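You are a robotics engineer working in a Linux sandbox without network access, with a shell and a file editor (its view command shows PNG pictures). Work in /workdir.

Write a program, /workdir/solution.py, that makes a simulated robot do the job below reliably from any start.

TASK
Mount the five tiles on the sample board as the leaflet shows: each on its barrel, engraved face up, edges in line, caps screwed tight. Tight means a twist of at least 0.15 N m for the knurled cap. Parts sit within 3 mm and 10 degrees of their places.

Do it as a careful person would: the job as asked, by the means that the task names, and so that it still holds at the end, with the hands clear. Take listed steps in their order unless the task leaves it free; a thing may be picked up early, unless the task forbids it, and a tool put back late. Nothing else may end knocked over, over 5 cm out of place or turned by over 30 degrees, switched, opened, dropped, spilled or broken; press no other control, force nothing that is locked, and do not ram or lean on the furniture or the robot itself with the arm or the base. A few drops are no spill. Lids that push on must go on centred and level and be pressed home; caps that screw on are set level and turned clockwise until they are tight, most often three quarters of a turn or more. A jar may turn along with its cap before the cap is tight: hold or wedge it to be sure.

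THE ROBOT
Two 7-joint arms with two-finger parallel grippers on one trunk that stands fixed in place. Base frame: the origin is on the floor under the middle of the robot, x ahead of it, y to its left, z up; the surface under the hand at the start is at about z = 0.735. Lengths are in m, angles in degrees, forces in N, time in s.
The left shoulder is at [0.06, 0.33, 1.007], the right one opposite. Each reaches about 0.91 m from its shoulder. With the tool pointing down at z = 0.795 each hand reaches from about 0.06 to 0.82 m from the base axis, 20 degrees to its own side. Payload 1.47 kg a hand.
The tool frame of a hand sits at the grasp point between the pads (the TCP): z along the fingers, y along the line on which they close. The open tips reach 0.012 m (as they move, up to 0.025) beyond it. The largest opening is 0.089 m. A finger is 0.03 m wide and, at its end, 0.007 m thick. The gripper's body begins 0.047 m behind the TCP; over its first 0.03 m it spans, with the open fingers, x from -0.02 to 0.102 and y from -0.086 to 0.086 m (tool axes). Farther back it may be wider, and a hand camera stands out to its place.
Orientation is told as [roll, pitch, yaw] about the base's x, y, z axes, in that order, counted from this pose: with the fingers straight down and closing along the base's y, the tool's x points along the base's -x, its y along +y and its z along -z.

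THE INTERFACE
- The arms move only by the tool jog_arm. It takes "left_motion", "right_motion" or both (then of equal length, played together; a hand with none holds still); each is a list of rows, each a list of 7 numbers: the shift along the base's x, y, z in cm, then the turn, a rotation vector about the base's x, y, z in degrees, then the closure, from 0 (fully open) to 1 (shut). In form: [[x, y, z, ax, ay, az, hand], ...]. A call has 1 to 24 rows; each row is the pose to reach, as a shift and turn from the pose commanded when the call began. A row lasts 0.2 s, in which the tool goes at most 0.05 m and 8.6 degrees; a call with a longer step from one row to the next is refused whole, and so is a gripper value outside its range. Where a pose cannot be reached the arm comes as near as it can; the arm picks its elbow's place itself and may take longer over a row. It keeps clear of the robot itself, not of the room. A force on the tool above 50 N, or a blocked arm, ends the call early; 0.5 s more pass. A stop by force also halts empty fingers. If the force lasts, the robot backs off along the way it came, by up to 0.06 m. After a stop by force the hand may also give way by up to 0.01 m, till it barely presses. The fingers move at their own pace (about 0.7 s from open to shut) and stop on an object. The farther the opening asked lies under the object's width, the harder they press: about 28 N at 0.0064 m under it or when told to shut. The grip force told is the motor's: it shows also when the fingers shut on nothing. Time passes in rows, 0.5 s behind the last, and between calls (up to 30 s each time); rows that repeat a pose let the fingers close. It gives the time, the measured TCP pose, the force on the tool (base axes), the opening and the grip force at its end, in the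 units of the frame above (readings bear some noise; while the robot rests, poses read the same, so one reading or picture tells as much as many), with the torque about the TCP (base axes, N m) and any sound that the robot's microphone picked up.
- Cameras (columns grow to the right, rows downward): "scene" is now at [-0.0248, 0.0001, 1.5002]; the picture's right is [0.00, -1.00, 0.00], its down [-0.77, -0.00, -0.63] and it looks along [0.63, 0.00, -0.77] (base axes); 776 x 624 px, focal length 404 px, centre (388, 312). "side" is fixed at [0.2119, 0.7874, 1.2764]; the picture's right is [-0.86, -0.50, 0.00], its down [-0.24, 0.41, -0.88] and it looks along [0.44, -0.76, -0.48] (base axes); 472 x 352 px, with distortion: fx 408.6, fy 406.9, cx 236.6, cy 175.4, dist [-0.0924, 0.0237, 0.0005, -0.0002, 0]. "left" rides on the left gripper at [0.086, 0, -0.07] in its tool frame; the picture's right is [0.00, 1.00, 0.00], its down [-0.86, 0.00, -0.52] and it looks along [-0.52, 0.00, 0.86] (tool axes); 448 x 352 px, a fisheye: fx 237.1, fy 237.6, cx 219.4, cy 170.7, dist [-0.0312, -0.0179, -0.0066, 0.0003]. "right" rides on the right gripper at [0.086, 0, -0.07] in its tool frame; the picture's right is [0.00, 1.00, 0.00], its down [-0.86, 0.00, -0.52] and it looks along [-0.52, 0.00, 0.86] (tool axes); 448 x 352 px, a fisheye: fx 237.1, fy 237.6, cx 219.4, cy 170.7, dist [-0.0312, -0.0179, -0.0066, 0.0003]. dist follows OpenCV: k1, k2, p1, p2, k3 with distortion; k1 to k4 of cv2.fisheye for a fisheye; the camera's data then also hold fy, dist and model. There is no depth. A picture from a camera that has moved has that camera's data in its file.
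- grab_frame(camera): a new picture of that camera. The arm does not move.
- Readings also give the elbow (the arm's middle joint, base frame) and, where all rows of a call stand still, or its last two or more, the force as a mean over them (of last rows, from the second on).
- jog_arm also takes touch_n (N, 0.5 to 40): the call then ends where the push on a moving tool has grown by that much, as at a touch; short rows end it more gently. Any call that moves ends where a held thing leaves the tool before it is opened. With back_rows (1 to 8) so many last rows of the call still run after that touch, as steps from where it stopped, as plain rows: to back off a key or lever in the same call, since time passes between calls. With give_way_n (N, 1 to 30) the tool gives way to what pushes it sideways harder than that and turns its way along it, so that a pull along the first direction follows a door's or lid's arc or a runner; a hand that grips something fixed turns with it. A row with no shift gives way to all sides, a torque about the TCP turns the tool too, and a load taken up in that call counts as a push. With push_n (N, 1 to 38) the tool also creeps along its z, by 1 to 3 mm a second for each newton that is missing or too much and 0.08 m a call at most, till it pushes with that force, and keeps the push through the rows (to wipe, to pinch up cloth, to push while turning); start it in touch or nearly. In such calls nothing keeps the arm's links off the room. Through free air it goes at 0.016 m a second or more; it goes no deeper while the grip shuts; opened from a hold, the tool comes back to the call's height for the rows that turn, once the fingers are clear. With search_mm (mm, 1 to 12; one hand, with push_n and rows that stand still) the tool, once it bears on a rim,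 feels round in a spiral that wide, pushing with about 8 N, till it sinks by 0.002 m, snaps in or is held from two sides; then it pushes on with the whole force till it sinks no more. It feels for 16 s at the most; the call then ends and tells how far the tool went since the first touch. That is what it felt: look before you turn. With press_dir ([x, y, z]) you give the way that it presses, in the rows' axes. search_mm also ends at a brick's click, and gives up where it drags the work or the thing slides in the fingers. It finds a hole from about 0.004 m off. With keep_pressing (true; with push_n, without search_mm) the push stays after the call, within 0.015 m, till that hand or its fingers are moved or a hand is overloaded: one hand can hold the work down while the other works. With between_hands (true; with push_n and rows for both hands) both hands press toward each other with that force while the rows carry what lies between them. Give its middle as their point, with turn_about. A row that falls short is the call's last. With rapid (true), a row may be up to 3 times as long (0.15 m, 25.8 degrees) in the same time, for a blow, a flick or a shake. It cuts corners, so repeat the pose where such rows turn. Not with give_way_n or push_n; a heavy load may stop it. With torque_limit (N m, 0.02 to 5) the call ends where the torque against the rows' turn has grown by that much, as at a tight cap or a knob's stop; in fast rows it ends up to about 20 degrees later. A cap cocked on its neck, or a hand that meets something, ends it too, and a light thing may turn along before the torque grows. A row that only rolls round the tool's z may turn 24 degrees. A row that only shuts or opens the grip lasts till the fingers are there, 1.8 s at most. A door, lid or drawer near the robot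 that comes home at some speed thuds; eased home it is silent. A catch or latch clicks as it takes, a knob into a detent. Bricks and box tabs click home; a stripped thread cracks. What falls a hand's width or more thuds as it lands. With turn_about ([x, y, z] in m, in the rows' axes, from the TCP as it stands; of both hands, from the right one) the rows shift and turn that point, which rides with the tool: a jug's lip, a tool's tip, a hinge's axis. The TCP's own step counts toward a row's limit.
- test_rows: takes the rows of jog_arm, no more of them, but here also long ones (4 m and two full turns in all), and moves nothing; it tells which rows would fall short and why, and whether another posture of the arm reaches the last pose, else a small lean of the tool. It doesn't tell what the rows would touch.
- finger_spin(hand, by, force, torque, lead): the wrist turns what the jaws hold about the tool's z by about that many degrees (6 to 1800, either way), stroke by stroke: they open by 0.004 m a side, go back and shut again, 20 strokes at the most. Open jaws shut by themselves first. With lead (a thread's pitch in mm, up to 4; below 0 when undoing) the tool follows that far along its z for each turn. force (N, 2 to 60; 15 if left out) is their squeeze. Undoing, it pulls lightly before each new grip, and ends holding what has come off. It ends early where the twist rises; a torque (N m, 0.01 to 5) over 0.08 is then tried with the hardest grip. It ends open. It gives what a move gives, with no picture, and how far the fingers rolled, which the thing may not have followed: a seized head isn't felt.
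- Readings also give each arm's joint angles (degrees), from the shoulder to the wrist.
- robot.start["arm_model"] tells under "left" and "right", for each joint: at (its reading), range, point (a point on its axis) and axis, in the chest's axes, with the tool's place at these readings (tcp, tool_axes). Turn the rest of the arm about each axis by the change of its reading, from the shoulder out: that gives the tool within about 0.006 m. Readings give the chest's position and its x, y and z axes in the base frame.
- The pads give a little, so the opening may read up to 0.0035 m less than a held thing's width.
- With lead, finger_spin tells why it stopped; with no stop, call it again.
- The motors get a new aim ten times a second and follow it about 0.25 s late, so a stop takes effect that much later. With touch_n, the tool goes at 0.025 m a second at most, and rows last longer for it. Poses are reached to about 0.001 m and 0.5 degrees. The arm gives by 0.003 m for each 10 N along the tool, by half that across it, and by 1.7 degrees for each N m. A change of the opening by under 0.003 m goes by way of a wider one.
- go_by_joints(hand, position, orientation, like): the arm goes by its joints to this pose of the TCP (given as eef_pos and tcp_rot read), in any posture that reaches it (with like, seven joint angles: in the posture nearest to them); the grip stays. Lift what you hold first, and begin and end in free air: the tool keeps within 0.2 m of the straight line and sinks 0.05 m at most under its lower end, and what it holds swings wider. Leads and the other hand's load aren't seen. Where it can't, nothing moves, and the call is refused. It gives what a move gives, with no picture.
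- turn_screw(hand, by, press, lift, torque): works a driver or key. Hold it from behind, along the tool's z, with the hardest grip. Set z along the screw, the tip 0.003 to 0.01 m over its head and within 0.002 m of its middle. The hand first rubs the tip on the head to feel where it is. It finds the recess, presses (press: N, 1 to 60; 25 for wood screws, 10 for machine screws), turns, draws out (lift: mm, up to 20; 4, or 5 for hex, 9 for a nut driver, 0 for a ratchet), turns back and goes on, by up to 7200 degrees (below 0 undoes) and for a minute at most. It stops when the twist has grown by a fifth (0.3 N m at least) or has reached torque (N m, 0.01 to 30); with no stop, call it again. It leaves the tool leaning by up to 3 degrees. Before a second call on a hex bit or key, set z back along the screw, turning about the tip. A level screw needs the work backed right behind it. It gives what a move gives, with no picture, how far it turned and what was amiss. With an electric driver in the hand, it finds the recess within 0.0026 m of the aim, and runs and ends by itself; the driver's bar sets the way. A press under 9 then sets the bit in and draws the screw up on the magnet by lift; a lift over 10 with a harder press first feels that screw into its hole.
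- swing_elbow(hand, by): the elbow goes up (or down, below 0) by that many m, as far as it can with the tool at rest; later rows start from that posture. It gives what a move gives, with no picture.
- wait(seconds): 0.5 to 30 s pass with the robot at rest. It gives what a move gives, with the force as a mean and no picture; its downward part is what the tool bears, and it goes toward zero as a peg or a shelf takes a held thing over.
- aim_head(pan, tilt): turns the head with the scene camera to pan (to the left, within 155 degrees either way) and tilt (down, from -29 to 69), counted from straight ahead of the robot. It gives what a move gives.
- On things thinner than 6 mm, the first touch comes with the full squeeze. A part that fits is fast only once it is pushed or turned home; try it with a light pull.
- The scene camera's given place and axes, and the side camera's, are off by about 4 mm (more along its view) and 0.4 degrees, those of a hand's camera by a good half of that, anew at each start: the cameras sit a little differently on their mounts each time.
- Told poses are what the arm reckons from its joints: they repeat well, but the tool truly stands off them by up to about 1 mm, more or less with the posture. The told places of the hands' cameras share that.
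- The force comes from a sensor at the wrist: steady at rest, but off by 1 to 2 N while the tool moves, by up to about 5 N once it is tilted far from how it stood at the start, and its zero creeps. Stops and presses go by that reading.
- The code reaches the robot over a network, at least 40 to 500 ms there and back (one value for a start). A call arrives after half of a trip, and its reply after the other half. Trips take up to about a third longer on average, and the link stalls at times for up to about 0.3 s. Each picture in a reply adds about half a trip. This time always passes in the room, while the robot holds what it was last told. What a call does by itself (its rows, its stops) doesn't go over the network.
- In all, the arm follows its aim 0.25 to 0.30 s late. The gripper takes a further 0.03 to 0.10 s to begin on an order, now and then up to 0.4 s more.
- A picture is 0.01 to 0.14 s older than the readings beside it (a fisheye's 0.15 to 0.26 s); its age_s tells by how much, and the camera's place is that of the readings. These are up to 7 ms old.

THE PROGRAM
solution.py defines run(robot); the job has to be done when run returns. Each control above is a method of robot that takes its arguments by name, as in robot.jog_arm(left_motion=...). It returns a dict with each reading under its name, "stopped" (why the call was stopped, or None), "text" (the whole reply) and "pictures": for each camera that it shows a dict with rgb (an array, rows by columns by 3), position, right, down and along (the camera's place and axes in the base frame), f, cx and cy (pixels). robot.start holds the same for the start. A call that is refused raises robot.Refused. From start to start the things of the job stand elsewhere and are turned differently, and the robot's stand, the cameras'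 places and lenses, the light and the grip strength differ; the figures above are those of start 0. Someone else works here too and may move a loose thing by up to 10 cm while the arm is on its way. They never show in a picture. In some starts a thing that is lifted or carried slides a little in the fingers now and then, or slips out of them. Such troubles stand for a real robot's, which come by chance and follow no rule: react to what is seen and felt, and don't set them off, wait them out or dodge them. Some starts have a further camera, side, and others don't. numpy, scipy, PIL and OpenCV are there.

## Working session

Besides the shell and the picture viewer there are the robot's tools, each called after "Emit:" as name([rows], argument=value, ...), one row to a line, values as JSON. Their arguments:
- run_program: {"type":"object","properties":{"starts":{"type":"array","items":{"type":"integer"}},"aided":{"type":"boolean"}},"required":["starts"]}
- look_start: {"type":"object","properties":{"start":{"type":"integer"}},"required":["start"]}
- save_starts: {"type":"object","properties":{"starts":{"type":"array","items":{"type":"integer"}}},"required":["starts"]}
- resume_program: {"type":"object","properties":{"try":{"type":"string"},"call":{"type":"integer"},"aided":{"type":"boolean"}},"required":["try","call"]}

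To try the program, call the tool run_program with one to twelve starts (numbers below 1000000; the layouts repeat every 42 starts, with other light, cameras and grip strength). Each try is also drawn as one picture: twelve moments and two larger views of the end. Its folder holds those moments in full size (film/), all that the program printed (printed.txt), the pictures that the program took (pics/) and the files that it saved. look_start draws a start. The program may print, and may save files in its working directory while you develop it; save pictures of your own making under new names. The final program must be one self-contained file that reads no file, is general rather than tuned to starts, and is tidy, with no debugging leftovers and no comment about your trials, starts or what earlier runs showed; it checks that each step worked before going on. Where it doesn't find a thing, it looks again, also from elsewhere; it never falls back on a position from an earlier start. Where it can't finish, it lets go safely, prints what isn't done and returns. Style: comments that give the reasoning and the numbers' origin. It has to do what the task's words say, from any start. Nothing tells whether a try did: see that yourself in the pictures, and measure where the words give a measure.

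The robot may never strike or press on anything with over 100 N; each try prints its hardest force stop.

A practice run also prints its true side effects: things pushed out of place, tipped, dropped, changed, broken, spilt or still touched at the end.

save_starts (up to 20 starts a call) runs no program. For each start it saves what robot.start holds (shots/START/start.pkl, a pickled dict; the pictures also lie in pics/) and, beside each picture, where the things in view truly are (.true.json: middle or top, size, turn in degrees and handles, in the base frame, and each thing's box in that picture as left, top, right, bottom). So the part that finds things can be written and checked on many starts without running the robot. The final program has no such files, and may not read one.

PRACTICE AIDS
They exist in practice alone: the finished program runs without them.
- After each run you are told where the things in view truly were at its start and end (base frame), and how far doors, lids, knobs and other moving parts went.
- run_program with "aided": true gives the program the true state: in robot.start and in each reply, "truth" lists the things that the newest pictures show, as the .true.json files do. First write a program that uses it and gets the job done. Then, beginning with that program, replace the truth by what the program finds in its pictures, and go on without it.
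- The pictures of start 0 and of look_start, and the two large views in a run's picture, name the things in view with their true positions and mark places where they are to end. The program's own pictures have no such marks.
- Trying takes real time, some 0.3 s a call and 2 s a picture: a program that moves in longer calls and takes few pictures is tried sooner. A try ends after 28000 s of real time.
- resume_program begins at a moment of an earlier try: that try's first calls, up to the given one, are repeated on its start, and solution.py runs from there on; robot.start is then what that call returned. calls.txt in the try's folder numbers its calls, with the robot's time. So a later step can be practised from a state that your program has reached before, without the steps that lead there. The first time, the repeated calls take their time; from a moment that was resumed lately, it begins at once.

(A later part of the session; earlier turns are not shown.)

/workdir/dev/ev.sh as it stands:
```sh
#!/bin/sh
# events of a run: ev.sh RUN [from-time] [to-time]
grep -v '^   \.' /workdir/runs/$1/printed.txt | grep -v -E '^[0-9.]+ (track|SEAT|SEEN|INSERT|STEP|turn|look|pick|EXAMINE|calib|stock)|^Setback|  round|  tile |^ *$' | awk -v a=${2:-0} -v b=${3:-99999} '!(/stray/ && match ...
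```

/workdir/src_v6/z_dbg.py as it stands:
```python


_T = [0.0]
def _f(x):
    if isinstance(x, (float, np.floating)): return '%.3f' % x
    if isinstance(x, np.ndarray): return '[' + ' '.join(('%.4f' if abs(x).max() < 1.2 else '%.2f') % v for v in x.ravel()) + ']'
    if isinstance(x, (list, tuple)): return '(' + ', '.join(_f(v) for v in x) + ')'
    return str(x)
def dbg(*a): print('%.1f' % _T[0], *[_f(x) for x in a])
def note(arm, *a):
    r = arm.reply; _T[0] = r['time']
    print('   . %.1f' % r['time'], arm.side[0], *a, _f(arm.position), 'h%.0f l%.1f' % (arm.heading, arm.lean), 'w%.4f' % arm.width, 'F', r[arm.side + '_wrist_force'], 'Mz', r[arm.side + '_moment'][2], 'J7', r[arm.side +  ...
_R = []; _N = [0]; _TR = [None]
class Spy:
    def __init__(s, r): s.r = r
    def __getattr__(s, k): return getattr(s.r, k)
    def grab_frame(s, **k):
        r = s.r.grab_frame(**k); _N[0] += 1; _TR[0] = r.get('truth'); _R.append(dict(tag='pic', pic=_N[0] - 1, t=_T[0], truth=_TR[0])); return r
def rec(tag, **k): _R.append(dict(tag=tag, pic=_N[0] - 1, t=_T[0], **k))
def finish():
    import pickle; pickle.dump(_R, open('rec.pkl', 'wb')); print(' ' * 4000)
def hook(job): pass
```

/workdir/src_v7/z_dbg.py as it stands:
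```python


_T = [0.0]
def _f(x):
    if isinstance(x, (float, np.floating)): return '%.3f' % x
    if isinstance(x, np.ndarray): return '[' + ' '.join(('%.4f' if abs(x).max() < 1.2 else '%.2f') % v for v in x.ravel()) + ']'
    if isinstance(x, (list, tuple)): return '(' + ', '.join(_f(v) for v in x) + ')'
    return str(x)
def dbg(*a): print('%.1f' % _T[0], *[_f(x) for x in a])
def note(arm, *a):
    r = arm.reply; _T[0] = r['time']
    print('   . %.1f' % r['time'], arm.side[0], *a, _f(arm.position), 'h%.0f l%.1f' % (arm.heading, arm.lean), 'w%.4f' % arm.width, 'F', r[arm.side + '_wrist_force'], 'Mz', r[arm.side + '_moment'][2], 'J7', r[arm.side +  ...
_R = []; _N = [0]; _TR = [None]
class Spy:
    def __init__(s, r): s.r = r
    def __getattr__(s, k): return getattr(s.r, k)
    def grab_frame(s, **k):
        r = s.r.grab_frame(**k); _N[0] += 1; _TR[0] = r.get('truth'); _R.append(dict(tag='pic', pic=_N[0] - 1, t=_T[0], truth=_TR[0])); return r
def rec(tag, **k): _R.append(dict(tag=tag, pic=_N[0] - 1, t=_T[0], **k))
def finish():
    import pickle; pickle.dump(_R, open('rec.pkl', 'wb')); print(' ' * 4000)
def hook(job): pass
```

Emit:
run_program(starts=[306,307,308,309,310,311,312,313,314,315,316,317], aided=true)

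```text
start 306: the program ran to its end; ended at 2317 s after 1413 calls; force stops 0; side effects: hex cap on the floor; picture: runs/028_start306/film.png
truly, at the start (base frame, m): grey sample board middle [0.467, 0.081, 0.763], turned -163.0 degrees; short barrel middle [0.641, 0.53, 0.742], turned 156.0 degrees; white tile middle [0.459, 0.501, 0.739], turned -150.0 degrees; tall barrel middle [0.456, 0.382, 0.749], turned 93.0 degrees; red tile middle [0.572, 0.488, 0.739], turned -167.0 degrees; short barrel middle [0.556, -0.228, 0.742], turned -168.0 degrees; beige tile middle [0.535, -0.376, 0.739], turned -74.0 degrees; tall barrel middle [0.424, -0.116, 0.749], turned -21.0 degrees; teal tile middle [0.426, 0.26, 0.739], turned 149.0 degrees; short barrel middle [0.64, -0.179, 0.742], turned -160.0 degrees; black tile middle [0.523, -0.119, 0.739], turned -1.0 degrees; knurled cap middle [0.658, 0.253, 0.742], turned 102.0 degrees; knurled cap middle [0.353, 0.333, 0.742], turned 117.0 degrees; knurled cap middle [0.319, -0.196, 0.742], turned -90.0 degrees; knurled cap middle [0.341, -0.089, 0.742], turned -65.0 degrees; knurled cap middle [0.607, -0.083, 0.742], turned 17.0 degrees
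truly, at the end (base frame, m): grey sample board middle [0.466, 0.08, 0.763], turned -163.0 degrees; short barrel middle [0.582, 0.124, 0.756], turned 64.0 degrees; white tile middle [0.582, 0.124, 0.767], turned 137.0 degrees; tall barrel middle [0.414, 0.036, 0.763], turned 12.0 degrees; red tile middle [0.533, 0.072, 0.781], turned 137.0 degrees; short barrel middle [0.345, 0.053, 0.756], turned -73.0 degrees; beige tile middle [0.463, 0.088, 0.767], turned 17.0 degrees; tall barrel middle [0.533, 0.072, 0.763], turned 57.0 degrees; teal tile middle [0.414, 0.036, 0.781], turned 137.0 degrees; short barrel middle [0.463, 0.089, 0.756], turned -67.0 degrees; black tile middle [0.345, 0.053, 0.767], turned 77.0 degrees; knurled cap middle [0.582, 0.124, 0.782], turned -14.0 degrees; knurled cap middle [0.344, 0.053, 0.782], turned 37.0 degrees; knurled cap middle [0.212, 0.194, 0.011], turned -134.0 degrees; knurled cap middle [0.463, 0.089, 0.782], turned 15.0 degrees; knurled cap middle [0.533, 0.072, 0.796], turned -19.0 degrees

start 307: the program ran to its end; ended at 2307 s after 1475 calls; force stops 0; side effects: none; picture: runs/028_start307/film.png
truly, at the start (base frame, m): grey sample board middle [0.54, 0.145, 0.763], turned -88.0 degrees; short barrel middle [0.421, 0.376, 0.742], turned 157.0 degrees; white tile middle [0.526, 0.408, 0.739], turned 137.0 degrees; tall barrel middle [0.426, 0.31, 0.749], turned -64.0 degrees; red tile middle [0.654, 0.419, 0.739], turned -158.0 degrees; short barrel middle [0.483, -0.209, 0.742], turned 41.0 degrees; beige tile middle [0.703, -0.219, 0.739], turned -28.0 degrees; tall barrel middle [0.421, -0.215, 0.749], turned 165.0 degrees; teal tile middle [0.483, 0.621, 0.739], turned -154.0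 degrees; short barrel middle [0.375, -0.085, 0.742], turned 100.0 degrees; black tile middle [0.544, -0.118, 0.739], turned 73.0 degrees; knurled cap middle [0.661, 0.289, 0.742], turned 56.0 degrees; knurled cap middle [0.794, 0.376, 0.742], turned 11.0 degrees; knurled cap middle [0.409, 0.172, 0.742], turned 92.0 degrees; knurled cap middle [0.724, -0.053, 0.742], turned -22.0 degrees; knurled cap middle [0.62, -0.224, 0.742], turned -97.0 degrees
truly, at the end (base frame, m): grey sample board middle [0.539, 0.145, 0.763], turned -88.0 degrees; short barrel middle [0.525, 0.268, 0.756], turned 152.0 degrees; white tile middle [0.525, 0.268, 0.767], turned 92.0 degrees; tall barrel middle [0.564, 0.208, 0.763], turned -58.0 degrees; red tile middle [0.564, 0.208, 0.781], turned 92.0 degrees; short barrel middle [0.535, 0.021, 0.756], turned 94.0 degrees; beige tile middle [0.53, 0.145, 0.767], turned -28.0 degrees; tall barrel middle [0.569, 0.084, 0.763], turned 162.0 degrees; teal tile middle [0.569, 0.084, 0.781], turned 153.0 degrees; short barrel middle [0.53, 0.144, 0.756], turned 156.0 degrees; black tile middle [0.535, 0.021, 0.767], turned 93.0 degrees; knurled cap middle [0.525, 0.268, 0.782], turned 66.0 degrees; knurled cap middle [0.766, 0.169, 0.742], turned 16.0 degrees; knurled cap middle [0.535, 0.02, 0.782], turned 140.0 degrees; knurled cap middle [0.564, 0.208, 0.796], turned -12.0 degrees; knurled cap middle [0.53, 0.144, 0.782], turned -104.0 degrees

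start 308: the program ran to its end; ended at 2308 s after 1570 calls; force stops 0; side effects: none; picture: runs/028_start308/film.png
truly, at the start (base frame, m): grey sample board middle [0.601, -0.003, 0.763], turned -95.0 degrees; short barrel middle [0.468, 0.31, 0.742], turned -82.0 degrees; white tile middle [0.608, 0.243, 0.739], turned 166.0 degrees; tall barrel middle [0.43, 0.107, 0.749], turned 102.0 degrees; red tile middle [0.559, 0.373, 0.739], turned -29.0 degrees; short barrel middle [0.484, -0.28, 0.742], turned 89.0 degrees; beige tile middle [0.773, -0.294, 0.739], turned -167.0 degrees; tall barrel middle [0.49, 0.011, 0.749], turned 96.0 degrees; teal tile middle [0.577, 0.518, 0.739], turned -93.0 degrees; short barrel middle [0.461, -0.368, 0.742], turned -4.0 degrees; black tile middle [0.645, -0.312, 0.739], turned -59.0 degrees; knurled cap middle [0.48, 0.423, 0.742], turned 151.0 degrees; knurled cap middle [0.696, 0.261, 0.742], turned 24.0 degrees; knurled cap middle [0.529, -0.453, 0.742], turned -62.0 degrees; knurled cap middle [0.546, -0.294, 0.742], turned 127.0 degrees; knurled cap middle [0.458, -0.086, 0.742], turned 34.0 degrees
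truly, at the end (base frame, m): grey sample board middle [0.593, -0.004, 0.763], turned -95.0 degrees; short barrel middle [0.595, 0.12, 0.756], turned -2.0 degrees; white tile middle [0.595, 0.12, 0.767], turned 146.0 degrees; tall barrel middle [0.615, -0.068, 0.763], turned 47.0 degrees; red tile middle [0.625, 0.055, 0.781], turned -95.0 degrees; short barrel middle [0.584, -0.003, 0.756], turned 77.0 degrees; beige tile middle [0.584, -0.004, 0.767], turned 144.0 degrees; tall barrel middle [0.625, 0.055, 0.763], turned 53.0 degrees; teal tile middle [0.615, -0.068, 0.781], turned -155.0 degrees; short barrel middle [0.574, -0.127, 0.756], turned -1.0 degrees; black tile middle [0.574, -0.127, 0.767], turned -34.0 degrees; knurled cap middle [0.584, -0.004, 0.782], turned 122.0 degrees; knurled cap middle [0.595, 0.12, 0.782], turned 31.0 degrees; knurled cap middle [0.625, 0.055, 0.796], turned -49.0 degrees; knurled cap middle [0.574, -0.127, 0.782], turned 130.0 degrees; knurled cap middle [0.548, -0.021, 0.756], turned 14.0 degrees

start 309: the program ran to its end; ended at 2309 s after 1303 calls; force stops 0; side effects: none; picture: runs/028_start309/film.png
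truly, at the start (base frame, m): grey sample board middle [0.679, 0.111, 0.763], turned -92.0 degrees; short barrel middle [0.614, 0.335, 0.742], turned -108.0 degrees; white tile middle [0.544, 0.206, 0.739], turned 33.0 degrees; tall barrel middle [0.62, 0.503, 0.749], turned -55.0 degrees; red tile middle [0.878, 0.337, 0.739], turned -57.0 degrees; short barrel middle [0.548, -0.128, 0.742], turned 97.0 degrees; beige tile middle [0.631, -0.436, 0.739], turned 47.0 degrees; tall barrel middle [0.539, 0.082, 0.749], turned -65.0 degrees; teal tile middle [0.484, 0.391, 0.739], turned 106.0 degrees; short barrel middle [0.657, -0.293, 0.742], turned -138.0 degrees; black tile middle [0.764, -0.311, 0.739], turned -76.0 degrees; knurled cap middle [0.665, 0.597, 0.742], turned -44.0 degrees; knurled cap middle [0.466, 0.295, 0.742], turned 73.0 degrees; knurled cap middle [0.595, -0.342, 0.742], turned 96.0 degrees; knurled cap middle [0.541, -0.211, 0.742], turned 8.0 degrees; knurled cap middle [0.599, -0.251, 0.742], turned -117.0 degrees
truly, at the end (base frame, m): grey sample board middle [0.678, 0.111, 0.763], turned -93.0 degrees; short barrel middle [0.675, 0.235, 0.756], turned -110.0 degrees; white tile middle [0.675, 0.235, 0.767], turned -33.0 degrees; tall barrel middle [0.702, 0.047, 0.763], turned -76.0 degrees; red tile middle [0.708, 0.172, 0.781], turned -93.0 degrees; short barrel middle [0.669, 0.111, 0.756], turned 136.0 degrees; beige tile middle [0.669, 0.111, 0.767], turned 88.0 degrees; tall barrel middle [0.708, 0.171, 0.763], turned -26.0 degrees; teal tile middle [0.702, 0.047, 0.781], turned 87.0 degrees; short barrel middle [0.664, -0.013, 0.756], turned -144.0 degrees; black tile middle [0.664, -0.013, 0.767], turned -33.0 degrees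; knurled cap middle [0.841, 0.072, 0.747], turned -88.0 degrees; knurled cap middle [0.675, 0.235, 0.782], turned 75.0 degrees; knurled cap middle [0.708, 0.171, 0.796], turned 161.0 degrees; knurled cap middle [0.669, 0.111, 0.782], turned 53.0 degrees; knurled cap middle [0.663, -0.013, 0.782], turned 111.0 degrees

start 310: the program ran to its end; ended at 1299 s after 857 calls; force stops 0; side effects: none; picture: runs/028_start310/film.png
truly, at the start (base frame, m): grey sample board middle [0.592, 0.187, 0.763], turned 91.0 degrees; short barrel middle [0.394, 0.309, 0.742], turned -126.0 degrees; white tile middle [0.66, 0.503, 0.739], turned -58.0 degrees; tall barrel middle [0.508, 0.44, 0.749], turned -2.0 degrees; red tile middle [0.404, 0.377, 0.739], turned -89.0 degrees; short barrel middle [0.523, -0.355, 0.742], turned -41.0 degrees; beige tile middle [0.453, -0.152, 0.739], turned -19.0 degrees; tall barrel middle [0.562, -0.028, 0.749], turned 13.0 degrees; teal tile middle [0.436, 0.487, 0.739], turned 174.0 degrees; short barrel middle [0.444, -0.251, 0.742], turned 40.0 degrees; black tile middle [0.608, -0.333, 0.739], turned 160.0 degrees; knurled cap middle [0.393, 0.178, 0.742], turned -88.0 degrees; knurled cap middle [0.5, 0.629, 0.742], turned -176.0 degrees; knurled cap middle [0.467, -0.021, 0.742], turned 65.0 degrees; knurled cap middle [0.646, -0.186, 0.742], turned 159.0 degrees; knurled cap middle [0.482, 0.106, 0.742], turned -74.0 degrees
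truly, at the end (base frame, m): grey sample board middle [0.592, 0.187, 0.763], turned 91.0 degrees; short barrel middle [0.603, 0.062, 0.756], turned -121.0 degrees; white tile middle [0.603, 0.062, 0.767], turned -91.0 degrees; tall barrel middle [0.564, 0.248, 0.763], turned -80.0 degrees; red tile middle [0.404, 0.377, 0.739], turned -89.0 degrees; short barrel middle [0.599, 0.311, 0.756], turned -92.0 degrees; beige tile middle [0.602, 0.187, 0.767], turned 31.0 degrees; tall barrel middle [0.566, 0.124, 0.763], turned 48.0 degrees; teal tile middle [0.436, 0.487, 0.739], turned 174.0 degrees; short barrel middle [0.602, 0.187, 0.756], turned 97.0 degrees; black tile middle [0.595, 0.1, 0.768], turned -150.0 degrees; knurled cap middle [0.393, 0.178, 0.742], turned -88.0 degrees; knurled cap middle [0.5, 0.629, 0.742], turned -176.0 degrees; knurled cap middle [0.467, -0.021, 0.742], turned 65.0 degrees; knurled cap middle [0.646, -0.186, 0.742], turned 159.0 degrees; knurled cap middle [0.482, 0.106, 0.742], turned -74.0 degrees

start 311: the program ran to its end; ended at 1332 s after 844 calls; force stops 0; side effects: none; picture: runs/028_start311/film.png
truly, at the start (base frame, m): grey sample board middle [0.504, 0.251, 0.763], turned 90.0 degrees; short barrel middle [0.648, 0.291, 0.742], turned 91.0 degrees; white tile middle [0.505, 0.482, 0.739], turned -139.0 degrees; tall barrel middle [0.603, 0.412, 0.749], turned 70.0 degrees; red tile middle [0.816, 0.434, 0.739], turned -75.0 degrees; short barrel middle [0.559, -0.157, 0.742], turned 110.0 degrees; beige tile middle [0.648, -0.144, 0.739], turned -51.0 degrees; tall barrel middle [0.709, 0.211, 0.749], turned -62.0 degrees; teal tile middle [0.484, 0.652, 0.739], turned -110.0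 degrees; short barrel middle [0.503, -0.06, 0.742], turned 95.0 degrees; black tile middle [0.668, 0.001, 0.739], turned 154.0 degrees; knurled cap middle [0.637, 0.467, 0.742], turned 70.0 degrees; knurled cap middle [0.5, 0.572, 0.742], turned -140.0 degrees; knurled cap middle [0.579, -0.057, 0.742], turned 60.0 degrees; knurled cap middle [0.645, 0.093, 0.742], turned 179.0 degrees; knurled cap middle [0.476, -0.272, 0.742], turned 69.0 degrees
truly, at the end (base frame, m): grey sample board middle [0.502, 0.251, 0.763], turned 90.0 degrees; short barrel middle [0.511, 0.251, 0.756], turned 75.0 degrees; white tile middle [0.511, 0.127, 0.767], turned 91.0 degrees; tall barrel middle [0.474, 0.313, 0.763], turned 62.0 degrees; red tile middle [0.475, 0.189, 0.781], turned -89.0 degrees; short barrel middle [0.51, 0.375, 0.756], turned 155.0 degrees; beige tile middle [0.511, 0.251, 0.767], turned -30.0 degrees; tall barrel middle [0.475, 0.189, 0.763], turned -50.0 degrees; teal tile middle [0.474, 0.313, 0.781], turned -28.0 degrees; short barrel middle [0.511, 0.128, 0.756], turned 137.0 degrees; black tile middle [0.51, 0.375, 0.767], turned -90.0 degrees; knurled cap middle [0.511, 0.251, 0.782], turned 56.0 degrees; knurled cap middle [0.51, 0.375, 0.782], turned 134.0 degrees; knurled cap middle [0.475, 0.189, 0.796], turned 101.0 degrees; knurled cap middle [0.511, 0.127, 0.782], turned -161.0 degrees; knurled cap middle [0.474, 0.313, 0.796], turned 48.0 degrees

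start 312: the program ran to its end; ended at 2312 s after 1520 calls; force stops 0; side effects: none; picture: runs/028_start312/film.png
truly, at the start (base frame, m): grey sample board middle [0.61, 0.08, 0.763], turned -90.0 degrees; short barrel middle [0.592, 0.317, 0.742], turned -143.0 degrees; white tile middle [0.746, 0.189, 0.739], turned -47.0 degrees; tall barrel middle [0.416, 0.07, 0.749], turned -46.0 degrees; red tile middle [0.472, 0.411, 0.739], turned 84.0 degrees; short barrel middle [0.5, -0.043, 0.742], turned 23.0 degrees; beige tile middle [0.747, -0.144, 0.739], turned 108.0 degrees; tall barrel middle [0.831, -0.154, 0.749], turned -130.0 degrees; teal tile middle [0.453, 0.16, 0.739], turned -55.0 degrees; short barrel middle [0.468, -0.141, 0.742], turned 153.0 degrees; black tile middle [0.471, -0.366, 0.739], turned 111.0 degrees; knurled cap middle [0.724, 0.366, 0.742], turned -164.0 degrees; knurled cap middle [0.671, 0.393, 0.742], turned -9.0 degrees; knurled cap middle [0.429, -0.075, 0.742], turned 179.0 degrees; knurled cap middle [0.483, 0.023, 0.742], turned 169.0 degrees; knurled cap middle [0.637, -0.172, 0.742], turned 47.0 degrees
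truly, at the end (base frame, m): grey sample board middle [0.611, 0.082, 0.763], turned -90.0 degrees; short barrel middle [0.602, 0.205, 0.756], turned -141.0 degrees; white tile middle [0.602, 0.206, 0.767], turned -30.0 degrees; tall barrel middle [0.638, 0.143, 0.763], turned -11.0 degrees; red tile middle [0.638, 0.143, 0.781], turned 30.0 degrees; short barrel middle [0.602, 0.082, 0.756], turned 64.0 degrees; beige tile middle [0.602, 0.082, 0.767], turned 150.0 degrees; tall barrel middle [0.638, 0.02, 0.763], turned -76.0 degrees; teal tile middle [0.638, 0.02, 0.781], turned -72.0 degrees; short barrel middle [0.602, -0.043, 0.756], turned -15.0 degrees; black tile middle [0.602, -0.042, 0.767], turned 156.0 degrees; knurled cap middle [0.638, 0.144, 0.796], turned 65.0 degrees; knurled cap middle [0.602, 0.206, 0.782], turned -15.0 degrees; knurled cap middle [0.602, -0.042, 0.782], turned -133.0 degrees; knurled cap middle [0.602, 0.082, 0.782], turned -166.0 degrees; knurled cap middle [0.608, -0.003, 0.756], turned 127.0 degrees

start 313: the program ran to its end; ended at 2307 s after 1588 calls; force stops 0; side effects: none; picture: runs/028_start313/film.png
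truly, at the start (base frame, m): grey sample board middle [0.442, 0.211, 0.763], turned 92.0 degrees; short barrel middle [0.602, 0.512, 0.742], turned 19.0 degrees; white tile middle [0.635, 0.116, 0.739], turned 31.0 degrees; tall barrel middle [0.612, 0.457, 0.749], turned -62.0 degrees; red tile middle [0.608, 0.354, 0.739], turned 18.0 degrees; short barrel middle [0.551, -0.161, 0.742], turned -86.0 degrees; beige tile middle [0.41, -0.161, 0.739], turned -85.0 degrees; tall barrel middle [0.45, -0.225, 0.749], turned -112.0 degrees; teal tile middle [0.468, 0.53, 0.739], turned -101.0 degrees; short barrel middle [0.42, -0.007, 0.742], turned 144.0 degrees; black tile middle [0.665, -0.188, 0.739], turned 159.0 degrees; knurled cap middle [0.498, 0.683, 0.742], turned 126.0 degrees; knurled cap middle [0.42, 0.425, 0.742], turned -49.0 degrees; knurled cap middle [0.331, 0.111, 0.742], turned 124.0 degrees; knurled cap middle [0.603, -0.114, 0.742], turned 16.0 degrees; knurled cap middle [0.57, 0.013, 0.742], turned 99.0 degrees
truly, at the end (base frame, m): grey sample board middle [0.442, 0.211, 0.763], turned 93.0 degrees; short barrel middle [0.445, 0.335, 0.756], turned 4.0 degrees; white tile middle [0.457, 0.087, 0.767], turned 33.0 degrees; tall barrel middle [0.418, 0.148, 0.763], turned -72.0 degrees; red tile middle [0.418, 0.147, 0.781], turned -27.0 degrees; short barrel middle [0.451, 0.212, 0.756], turned -103.0 degrees; beige tile middle [0.451, 0.211, 0.767], turned -88.0 degrees; tall barrel middle [0.412, 0.272, 0.763], turned -49.0 degrees; teal tile middle [0.412, 0.272, 0.781], turned -147.0 degrees; short barrel middle [0.457, 0.087, 0.756], turned 114.0 degrees; black tile middle [0.445, 0.335, 0.767], turned 152.0 degrees; knurled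 cap middle [0.445, 0.335, 0.782], turned -152.0 degrees; knurled cap middle [0.727, 0.33, 0.742], turned 30.0 degrees; knurled cap middle [0.457, 0.087, 0.782], turned 167.0 degrees; knurled cap middle [0.418, 0.148, 0.796], turned 119.0 degrees; knurled cap middle [0.451, 0.211, 0.782], turned 135.0 degrees

start 314: the program ran to its end; ended at 1375 s after 932 calls; force stops 0; side effects: none; picture: runs/028_start314/film.png
truly, at the start (base frame, m): grey sample board middle [0.647, 0.031, 0.763], turned -77.0 degrees; short barrel middle [0.553, 0.267, 0.742], turned -25.0 degrees; white tile middle [0.498, 0.203, 0.739], turned -89.0 degrees; tall barrel middle [0.814, 0.199, 0.749], turned 16.0 degrees; red tile middle [0.596, 0.415, 0.739], turned 169.0 degrees; short barrel middle [0.724, -0.257, 0.742], turned 26.0 degrees; beige tile middle [0.487, -0.484, 0.739], turned -61.0 degrees; tall barrel middle [0.509, -0.027, 0.749], turned -81.0 degrees; teal tile middle [0.647, 0.267, 0.739], turned 96.0 degrees; short barrel middle [0.759, -0.342, 0.742], turned -7.0 degrees; black tile middle [0.606, -0.237, 0.739], turned 122.0 degrees; knurled cap middle [0.797, 0.13, 0.742], turned -32.0 degrees; knurled cap middle [0.543, 0.342, 0.742], turned -143.0 degrees; knurled cap middle [0.701, -0.313, 0.742], turned -48.0 degrees; knurled cap middle [0.675, -0.491, 0.742], turned 157.0 degrees; knurled cap middle [0.604, -0.348, 0.742], turned -123.0 degrees
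truly, at the end (base frame, m): grey sample board middle [0.648, 0.029, 0.763], turned -77.0 degrees; short barrel middle [0.612, 0.149, 0.756], turned -34.0 degrees; white tile middle [0.612, 0.148, 0.767], turned -78.0 degrees; tall barrel middle [0.688, -0.025, 0.763], turned -32.0 degrees; red tile middle [0.661, 0.095, 0.781], turned 163.0 degrees; short barrel middle [0.639, 0.027, 0.756], turned 32.0 degrees; beige tile middle [0.639, 0.027, 0.767], turned -17.0 degrees; tall barrel middle [0.661, 0.095, 0.763], turned -30.0 degrees; teal tile middle [0.688, -0.025, 0.781], turned 103.0 degrees; short barrel middle [0.667, -0.094, 0.756], turned -26.0 degrees; black tile middle [0.667, -0.093, 0.767], turned 163.0 degrees; knurled cap middle [0.666, -0.094, 0.782], turned -33.0 degrees; knurled cap middle [0.661, 0.096, 0.796], turned -66.0 degrees; knurled cap middle [0.612, 0.148, 0.782], turned 30.0 degrees; knurled cap middle [0.639, 0.027, 0.782], turned -177.0 degrees; knurled cap middle [0.688, -0.025, 0.796], turned -67.0 degrees

start 315: the program ran to its end; ended at 1274 s after 763 calls; force stops 0; side effects: none; picture: runs/028_start315/film.png
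truly, at the start (base frame, m): grey sample board middle [0.567, -0.098, 0.763], turned 91.0 degrees; short barrel middle [0.577, 0.329, 0.742], turned -178.0 degrees; white tile middle [0.559, 0.433, 0.739], turned -143.0 degrees; tall barrel middle [0.669, 0.087, 0.749], turned -126.0 degrees; red tile middle [0.565, 0.553, 0.739], turned -84.0 degrees; short barrel middle [0.546, -0.402, 0.742], turned 123.0 degrees; beige tile middle [0.709, -0.178, 0.739], turned -70.0 degrees; tall barrel middle [0.78, -0.344, 0.749], turned -159.0 degrees; teal tile middle [0.417, 0.0, 0.739], turned -171.0 degrees; short barrel middle [0.492, -0.376, 0.742], turned 34.0 degrees; black tile middle [0.715, -0.016, 0.739], turned 158.0 degrees; knurled cap middle [0.662, 0.269, 0.742], turned 34.0 degrees; knurled cap middle [0.493, 0.286, 0.742], turned 176.0 degrees; knurled cap middle [0.4, -0.285, 0.742], turned 58.0 degrees; knurled cap middle [0.346, -0.235, 0.742], turned 3.0 degrees; knurled cap middle [0.414, -0.093, 0.742], turned -44.0 degrees
truly, at the end (base frame, m): grey sample board middle [0.566, -0.098, 0.763], turned 91.0 degrees; short barrel middle [0.573, 0.027, 0.756], turned -177.0 degrees; white tile middle [0.577, -0.221, 0.767], turned 151.0 degrees; tall barrel middle [0.54, -0.16, 0.763], turned -104.0 degrees; red tile middle [0.54, -0.161, 0.781], turned -149.0 degrees; short barrel middle [0.575, -0.098, 0.756], turned -143.0 degrees; beige tile middle [0.576, -0.098, 0.767], turned -29.0 degrees; tall barrel middle [0.538, -0.036, 0.763], turned -158.0 degrees; teal tile middle [0.539, -0.036, 0.781], turned -150.0 degrees; short barrel middle [0.577, -0.222, 0.756], turned 42.0 degrees; black tile middle [0.574, 0.027, 0.767], turned 151.0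 degrees; knurled cap middle [0.54, -0.16, 0.796], turned -105.0 degrees; knurled cap middle [0.538, -0.036, 0.796], turned 145.0 degrees; knurled cap middle [0.577, -0.222, 0.782], turned 50.0 degrees; knurled cap middle [0.573, 0.026, 0.782], turned -14.0 degrees; knurled cap middle [0.575, -0.098, 0.782], turned -47.0 degrees

start 316: the program ran to its end; ended at 1552 s after 1042 calls; force stops 0; side effects: none; picture: runs/028_start316/film.png
truly, at the start (base frame, m): grey sample board middle [0.608, 0.203, 0.763], turned -90.0 degrees; short barrel middle [0.685, 0.608, 0.742], turned 69.0 degrees; white tile middle [0.735, 0.27, 0.739], turned 120.0 degrees; tall barrel middle [0.451, 0.34, 0.749], turned -144.0 degrees; red tile middle [0.466, 0.505, 0.739], turned -60.0 degrees; short barrel middle [0.439, -0.211, 0.742], turned -141.0 degrees; beige tile middle [0.734, 0.042, 0.739], turned -165.0 degrees; tall barrel middle [0.53, -0.178, 0.749], turned -140.0 degrees; teal tile middle [0.685, 0.519, 0.739], turned 174.0 degrees; short barrel middle [0.55, -0.017, 0.742], turned -111.0 degrees; black tile middle [0.53, -0.089, 0.739], turned -164.0 degrees; knurled cap middle [0.385, 0.459, 0.742], turned -56.0 degrees; knurled cap middle [0.655, 0.446, 0.742], turned 80.0 degrees; knurled cap middle [0.717, -0.087, 0.742], turned -70.0 degrees; knurled cap middle [0.457, 0.233, 0.742], turned 169.0 degrees; knurled cap middle [0.472, 0.061, 0.742], turned -115.0 degrees
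truly, at the end (base frame, m): grey sample board middle [0.607, 0.202, 0.763], turned -90.0 degrees; short barrel middle [0.598, 0.327, 0.756], turned 45.0 degrees; white tile middle [0.599, 0.327, 0.767], turned 149.0 degrees; tall barrel middle [0.634, 0.265, 0.763], turned -30.0 degrees; red tile middle [0.634, 0.265, 0.781], turned -90.0 degrees; short barrel middle [0.598, 0.079, 0.756], turned -86.0 degrees; beige tile middle [0.598, 0.202, 0.767], turned -150.0 degrees; tall barrel middle [0.634, 0.141, 0.763], turned -75.0 degrees; teal tile middle [0.634, 0.14, 0.781], turned 150.0 degrees; short barrel middle [0.598, 0.202, 0.756], turned -76.0 degrees; black tile middle [0.597, 0.079, 0.767], turned -85.0 degrees; knurled cap middle [0.597, 0.079, 0.782], turned -57.0 degrees; knurled cap middle [0.598, 0.327, 0.782], turned 74.0 degrees; knurled cap middle [0.634, 0.14, 0.796], turned -33.0 degrees; knurled cap middle [0.634, 0.264, 0.796], turned 105.0 degrees; knurled cap middle [0.598, 0.203, 0.782], turned -79.0 degrees

start 317: the program ran to its end; ended at 2498 s after 1380 calls; force stops 0; side effects: none; picture: runs/028_start317/film.png
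truly, at the start (base frame, m): grey sample board middle [0.538, 0.096, 0.763], turned -172.0 degrees; short barrel middle [0.391, 0.414, 0.742], turned -27.0 degrees; white tile middle [0.468, 0.399, 0.739], turned 67.0 degrees; tall barrel middle [0.69, 0.37, 0.749], turned 71.0 degrees; red tile middle [0.585, 0.434, 0.739], turned -62.0 degrees; short barrel middle [0.574, -0.237, 0.742], turned -58.0 degrees; beige tile middle [0.463, -0.372, 0.739], turned -56.0 degrees; tall barrel middle [0.436, -0.128, 0.749], turned 117.0 degrees; teal tile middle [0.396, 0.552, 0.739], turned -42.0 degrees; short barrel middle [0.433, -0.034, 0.742], turned 143.0 degrees; black tile middle [0.609, -0.078, 0.739], turned -8.0 degrees; knurled cap middle [0.528, 0.277, 0.742], turned 93.0 degrees; knurled cap middle [0.663, 0.558, 0.742], turned -78.0 degrees; knurled cap middle [0.691, -0.092, 0.742], turned 44.0 degrees; knurled cap middle [0.413, -0.188, 0.742], turned -8.0 degrees; knurled cap middle [0.48, -0.039, 0.742], turned -120.0 degrees
truly, at the end (base frame, m): grey sample board middle [0.535, 0.094, 0.763], turned -173.0 degrees; short barrel middle [0.534, 0.103, 0.756], turned -158.0 degrees; white tile middle [0.657, 0.119, 0.767], turned 7.0 degrees; tall barrel middle [0.477, 0.059, 0.763], turned -7.0 degrees; red tile middle [0.601, 0.075, 0.781], turned -114.0 degrees; short barrel middle [0.411, 0.087, 0.756], turned 29.0 degrees; beige tile middle [0.534, 0.103, 0.767], turned 8.0 degrees; tall barrel middle [0.6, 0.076, 0.763], turned -173.0 degrees; teal tile middle [0.477, 0.059, 0.781], turned -113.0 degrees; short barrel middle [0.657, 0.119, 0.756], turned 105.0 degrees; black tile middle [0.411, 0.087, 0.767], turned 8.0 degrees; knurled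 cap middle [0.657, 0.119, 0.778], turned 172.0 degrees; knurled cap middle [0.6, 0.076, 0.792], turned 155.0 degrees; knurled cap middle [0.477, 0.059, 0.792], turned -68.0 degrees; knurled cap middle [0.411, 0.087, 0.778], turned -65.0 degrees; knurled cap middle [0.534, 0.103, 0.778], turned 173.0 degrees
```

```bash
cd /workdir; for s in 306 307 309 313; do echo "=== $s"; W=190 sh dev/ev.sh 028_start$s | awk '/DROPPED|FAR/{n++} {print}' | tail -n 32 | grep -v -E '^[0-9.]+ (DOWN|TWIST)'; done
```

```text
=== 306
DROP MODE {('cap', 'teal'), ('red', 'red'), ('tall barrel', 'red'), ('cap', 'beige'), ('cap', 'black')} {('cap', 'teal')}
110.6 SEARCH sink 28.903 err [-0.7773 -0.1997] relative [-0.0324 -0.8019]
205.1 DROPPED tall barrel t 0.459 (((0.480, -0.038, 0.749), 0))
205.1 SETBACK the tall barrel has slipped out of the fingers
249.3   stray tall barrel score 0.459 [0.4792 -0.0398 0.7489] [217.71 0.00 -8.74]
249.3 GRASP right tall barrel [0.4792 -0.0398] 0.739 [0.0000 0.0000 1.0000] swing 5.303 lean 0 width 0.024 gap 0.017
268.0 put down tall barrel [0.4350 -0.0850] lean 0 above 5.977 [-0.30 20.20 32.30 133.00 -20.80 31.30 15.20] : the force on the tool changed by as mu
442.6 DROPPED red t 0.581 (((0.535, 0.231, 0.739), 0))
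442.6 SETBACK the red tile has slipped out of the fingers
577.7 DETOUR
606.3 DROPPED cap t 0.138 (((0.502, -0.021, 0.742), 0))
606.3 SETBACK the cap has slipped out of the fingers
645.8   stray cap score 0.528 [0.5016 -0.0218 0.7444] [117.49 21.21 29.73]
645.8 GRASP left cap [0.5016 -0.0218] 0.735 [-0.1670 0.3209 0.9323] swing -23.966 lean 0 width 0.022 gap 0.020
667.0 put down cap [0.4650 -0.0700] lean 0 above 2.026 [-90.40 -52.60 125.20 100.40 51.50 56.00 -30.90]  the force on the tool changed by as muc
720.7 DROPPED cap t 0.589 (((0.212, 0.194, 0.011), 90))
720.7 SETBACK the cap has slipped out of the fingers
857.5 SEARCH sink 4.001 err [-0.81 1.55] relative [-1.72 -0.32]
1388.2 GRASP right cap [0.3749 0.1108] 0.748 [-0.2447 0.9696 -0.0000] swing 49.710 lean -12 width 0.022 gap 0.013
1410.8 SETBACK (miss) the fingers did not close on the cap
1586.4 put down cap [0.5700 -0.0250] lean 0 above 2.833 [17.20 40.30 16.20 96.60 -15.20 45.20 9.50] : the force on the tool changed by as mu
1589.0 GRASP right red [0.5324 0.0720] 0.777 [0.0000 0.0000 1.0000] swing -23.740 lean 0 width 0.054 gap 0.025
1604.4 put down red [0.4950 -0.0850] lean 0 above 2.464 [13.90 26.00 15.40 121.60 -12.00 33.70 8.50] : the force on the tool changed by as mu
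1606.8 GRASP right teal [0.4129 0.0362] 0.777 [0.0000 0.0000 1.0000] swing -29.404 lean 0 width 0.054 gap 0.025
1620.3 put down teal [0.3750 -0.1150] lean 0 above 2.464 [15.30 9.30 17.80 147.40 -6.40 23.90 4.30] : the force on the tool changed by as mu
1622.8 SETBACK a cap may have rolled under a back tile
2256.3 GRASP left cap [0.3751 0.1101] 0.748 [-0.3049 0.9524 -0.0000] swing 52.666 lean 0 width 0.014 gap 0.011
2267.3 SETBACK (miss) the fingers did not close on the cap
Giving up: practice time is up
Not done: cap for the teal tile
=== 307
425.5 SETBACK the red tile has slipped out of the fingers
552.6 SEARCH sink 3.090 err [0.2409 -0.0817] relative [0.2370 -0.0923]
567.5 DROPPED cap t 0.249 (((0.378, 0.053, 0.742), 0))
567.5 SETBACK the cap has slipped out of the fingers
672.5 DROPPED cap t 1 (((0.424, -0.006, 0.746), 90))
672.5 SETBACK the cap has slipped out of the fingers
698.5   stray cap score 0.517 [0.4237 -0.0056 0.7447] [378.22 90.00 -42.59]
698.5 GRASP left cap [0.4237 -0.0056] 0.735 [-0.9499 -0.3126 0.0000] swing -119.080 lean -12 width 0.022 gap 0.042
723.7 put down cap [0.4200 -0.0700] lean 62 above 3.835 [-47.90 -74.10 114.80 142.10 175.10 49.90 -103.90] 
765.0 SEARCH sink 3.398 err [-1.1920 0.0634] relative [-1.1876 0.1205]
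790.1 put down cap [0.6150 -0.0850] lean 3 above 1.477 [5.10 41.80 21.90 96.80 -21.40 42.20 13.50] 
841.4 put down cap [0.7050 0.4400] lean 30 above 2.273 [-16.70 39.30 4.20 110.10 -26.50 0.80 21.80]  the force on the tool changed by as muc
855.1 FAR [0.7574 0.1696] (36, 39, 42, 45)
864.5 DROPPED FAR cap (((0.761, 0.170, 0.742), 0, [-0.0094 0.0720]))
864.5 SETBACK the cap has slipped out of the fingers
937.3 DRAG cap [0.7601 0.1697] 0.735 [0.0000 0.0000 1.0000] way [-0.0500 0.0000] touched True 13.595
940.0   dragged [-50.01 0.05 0.99] [-0.5000 0.5000 0.1000]
959.0 DRAG cap [0.7608 0.1705] 0.735 [0.0000 0.0000 1.0000] way [-0.0500 0.0000] touched True 13.395
961.8   dragged [-50.06 -0.38 0.09] [0.2000 0.0000 0.1000]
977.1 DRAG cap [0.7642 0.1714] 0.735 [0.0000 0.0000 1.0000] way [-0.0500 0.0000] touched True 13.328
979.8   dragged [-49.53 -0.05 1.13] [-0.1000 0.4000 0.1000]
986.7 SETBACK the cap lies out of reach
1024.1 DETOUR
1037.6 SETBACK the cap lies out of reach
1211.3 SETBACK the cap lies out of reach
1400.7 SETBACK the cap lies out of reach
1588.5 SETBACK the cap lies out of reach
1767.4 SETBACK the cap lies out of reach
1950.6 SETBACK the cap lies out of reach
2128.7 SETBACK the cap lies out of reach
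Giving up: practice time is up
Not done: cap for the teal tile
=== 309
DROP MODE {('cap', 'black'), ('cap', 'beige'), ('tall barrel', 'red'), ('cap', 'teal'), ('white', 'white')} {('cap', 'teal')}
194.2 SETBACK the fingers did not close on the tall barrel
220.6 DROPPED tall barrel t 0.974 (((0.668, 0.169, 0.763), 0))
220.6 SETBACK the tall barrel has slipped out of the fingers
254.0   stray tall barrel score 0.567 [0.6684 0.1689 0.7636] [75.19 0.00 21.29]
254.0 GRASP left tall barrel [0.6684 0.1689] 0.754 [0.0000 0.0000 1.0000] swing -5.170 lean 0 width 0.024 gap 0.012
273.4 put down tall barrel [0.5550 0.3050] lean 0 above 6.687 [-42.40 33.90 46.60 120.40 -37.90 41.20 26.40]  the force on the tool changed by as muc
356.8 DROPPED white t 0.352 (((0.574, 0.219, 0.739), 0))
356.8 SETBACK the white tile has slipped out of the fingers
483.0 put down beige [0.5250 -0.0100] lean 0 above 2.564 [11.40 37.80 25.70 104.80 -23.10 42.80 15.40] : the force on the tool changed by as mu
579.1 put down red [0.7500 0.3650] lean 27 above 1.545 [-21.90 47.70 19.30 95.80 -43.20 14.60 30.70] 
680.4 DROPPED cap t 0.620 (((0.668, 0.323, 0.742), 0))
680.4 SETBACK the cap has slipped out of the fingers
800.7 put down cap [0.5700 -0.1450] lean 0 above 1.831 [2.60 32.30 18.40 111.20 -15.80 38.60 10.60] : the force on the tool changed by as mu
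857.4 DROPPED cap t 0.282 (((0.668, 0.323, 0.742), 0), ((0.615, -0.248, 0.742), 180))
857.4 SETBACK the cap has slipped out of the fingers
908.3 GRASP right cap [0.6155 -0.2474] 0.735 [-0.0000 -0.0000 -1.0000] swing -8.453 lean -12 width 0.022 gap 0.047
930.8 put down cap [0.5550 -0.2500] lean 62 above 6.438 [17.30 48.30 -7.80 149.80 -0.10 -79.80 6.40] : the force on the tool changed by as mu
948.9   stray cap score 0.494 [0.5484 -0.2644 0.7486] [191.29 90.00 33.95]
948.9 GRASP right cap [0.5484 -0.2644] 0.739 [0.9807 0.1957 -0.0000] swing 3.639 lean -12 width 0.022 gap 0.033
972.4 put down cap [0.5400 -0.2050] lean 62 above 3.534 [25.60 49.40 -10.30 150.20 0.40 -80.90 9.00] : the force on the tool changed by as mu
1038.5 put down cap [0.5850 -0.1300] lean 0 above 2.131 [3.00 35.60 19.50 105.80 -16.80 41.10 10.70] : the force on the tool changed by as mu
1093.7 FAR [0.8354 0.0755] (36, 39, 42, 45)
1102.5 DROPPED FAR cap (((0.841, 0.072, 0.747), 52, [-0.0066 0.0116]))
1102.5 SETBACK the cap has slipped out of the fingers
1515.4 SETBACK the cap lies out of reach
1879.5 SETBACK the cap lies out of reach
2195.2 SETBACK the cap lies out of reach
Giving up: practice time is up
Not done: cap for the teal tile
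=== 313
542.4 SEARCH sink 4.194 err [-0.2318 0.4658] relative [-0.2107 0.4757]
560.7 DROPPED cap t 1 (((0.423, 0.251, 0.760), 42))
560.7 SETBACK the cap has slipped out of the fingers
637.8 DROPPED cap t 0.679 (((0.430, 0.470, 0.742), 180), ((0.423, 0.251, 0.760), 41))
637.8 SETBACK the cap has slipped out of the fingers
667.8 GRASP left cap [0.4294 0.4707] 0.735 [-0.0000 -0.0000 -1.0000] swing -0.846 lean -12 width 0.022 gap 0.048
685.7 put down cap [0.4500 0.5300] lean 62 above 5.632 [-3.80 53.90 -20.40 158.60 1.80 -90.60 19.30]  the force on the tool changed by as muc
700.9   stray cap score 0.461 [0.4389 0.5295 0.7463] [207.40 90.00 20.26]
700.9 GRASP left cap [0.4389 0.5295] 0.736 [0.8878 0.4602 0.0000] swing -0.365 lean -12 width 0.022 gap 0.096
720.5 put down cap [0.4800 0.4850] lean 62 above 1.438 [-25.60 51.70 4.60 156.40 -0.60 -90.10 -4.40]  the force on the tool changed by as muc
759.6 SEARCH sink 3.599 err [-1.38 -1.49] relative [-1.46 -1.41]
787.9 SEARCH sink 3.805 err [0.1306 -0.1295] relative [0.1243 -0.1356]
1467.3 put down cap [0.5850 0.1400] lean 0 above 2.440 [22.10 72.70 47.40 49.30 -47.10 72.90 15.70] : the force on the tool changed by as mu
1469.5 GRASP right red [0.4181 0.1482] 0.777 [0.0000 0.0000 1.0000] swing -20.582 lean 0 width 0.054 gap 0.015
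1482.3 put down red [0.4350 -0.0400] lean 0 above 2.064 [-18.10 38.40 56.60 124.30 -48.90 43.70 33.60] : the force on the tool changed by as mu
1484.6 GRASP right teal [0.4125 0.2728] 0.777 [0.0000 0.0000 1.0000] swing -27.093 lean 0 width 0.054 gap 0.015
1500.6 put down teal [0.6000 0.0350] lean 0 above 1.764 [4.60 61.10 46.00 75.10 -45.20 62.60 22.30] : the force on the tool changed by as mu
1502.7 SETBACK a cap may have rolled under a back tile
1524.9 GRASP left cap [0.4211 0.2527] 0.750 [0.0000 0.0000 1.0000] swing -47.925 lean 0 width 0.022 gap 0.005
1542.5 put down cap [0.5700 0.2600] lean 0 above 2.731 [-12.50 28.60 20.70 117.70 -16.10 36.30 11.10]  the force on the tool changed by as muc
1626.7 FAR [0.7188 0.3301] (36, 39, 42, 45)
1634.8 DROPPED FAR cap (((0.726, 0.330, 0.742), 0, [-0.0059 0.0896]))
1634.8 SETBACK the cap has slipped out of the fingers
1706.7 DETOUR
1717.9 DRAG cap [0.7257 0.3304] 0.735 [0.0000 0.0000 1.0000] way [-0.0500 0.0000] touched True 13.428
1720.6   dragged [-50.35 -0.15 4.03] [1.40 0.80 0.50]
1737.4 SETBACK the left arm fell short
1751.2 SETBACK the cap lies out of reach
1979.9 SETBACK the cap lies out of reach
2195.6 SETBACK the cap lies out of reach
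Giving up: practice time is up
Not done: cap for the teal tile
```

```bash
cd /workdir; ls; wc -l src/*; cat build.sh final.sh; ls runs | tail -30
```

```text
__pycache__
build.sh
dev
final.sh
leaf.py
lib.py
mont.py
pics
runs
shots
solution.py
src
src_v1
src_v2
src_v3
src_v4
src_v5
src_v6
src_v7
start0
summ.py
v
   221 src/a_base.py
    81 src/b_fit.py
    56 src/b_prism.py
   284 src/c_see.py
    80 src/c_stray.py
   274 src/d_arm.py
   203 src/e_bench.py
   149 src/f_screw.py
   705 src/g_job.py
    22 src/z_dbg.py
  2075 total
cd /workdir; cat src/[a-g]_*.py src/z_dbg.py $1 > solution.py; python3 -m py_compile solution.py; cat src/[a-g]_*.py src/z_dbg.py > lib.py; python3 -m pyflakes solution.py 2>/dev/null | head
cd /workdir; cat src/[a-g]_*.py | grep -v '#DBG$' > solution.py; python3 -m py_compile solution.py; python3 -m pyflakes solution.py 2>/dev/null | head; awk 'length>120 {print FILENAME": "FNR": "length}' solution.py; grep -n -i -E 'dbg|note\(|rec\(|trial|start [0-9]|hook' solution.py; wc -l solution.py
026_start229
026_start231
026_start232
026_start235
026_start237
026_start238
027_start252
027_start253
027_start254
027_start255
027_start256
027_start257
027_start258
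027_start259
027_start260
027_start261
027_start262
027_start263
028_start306
028_start307
028_start308
028_start309
028_start310
028_start311
028_start312
028_start313
028_start314
028_start315
028_start316
028_start317
```

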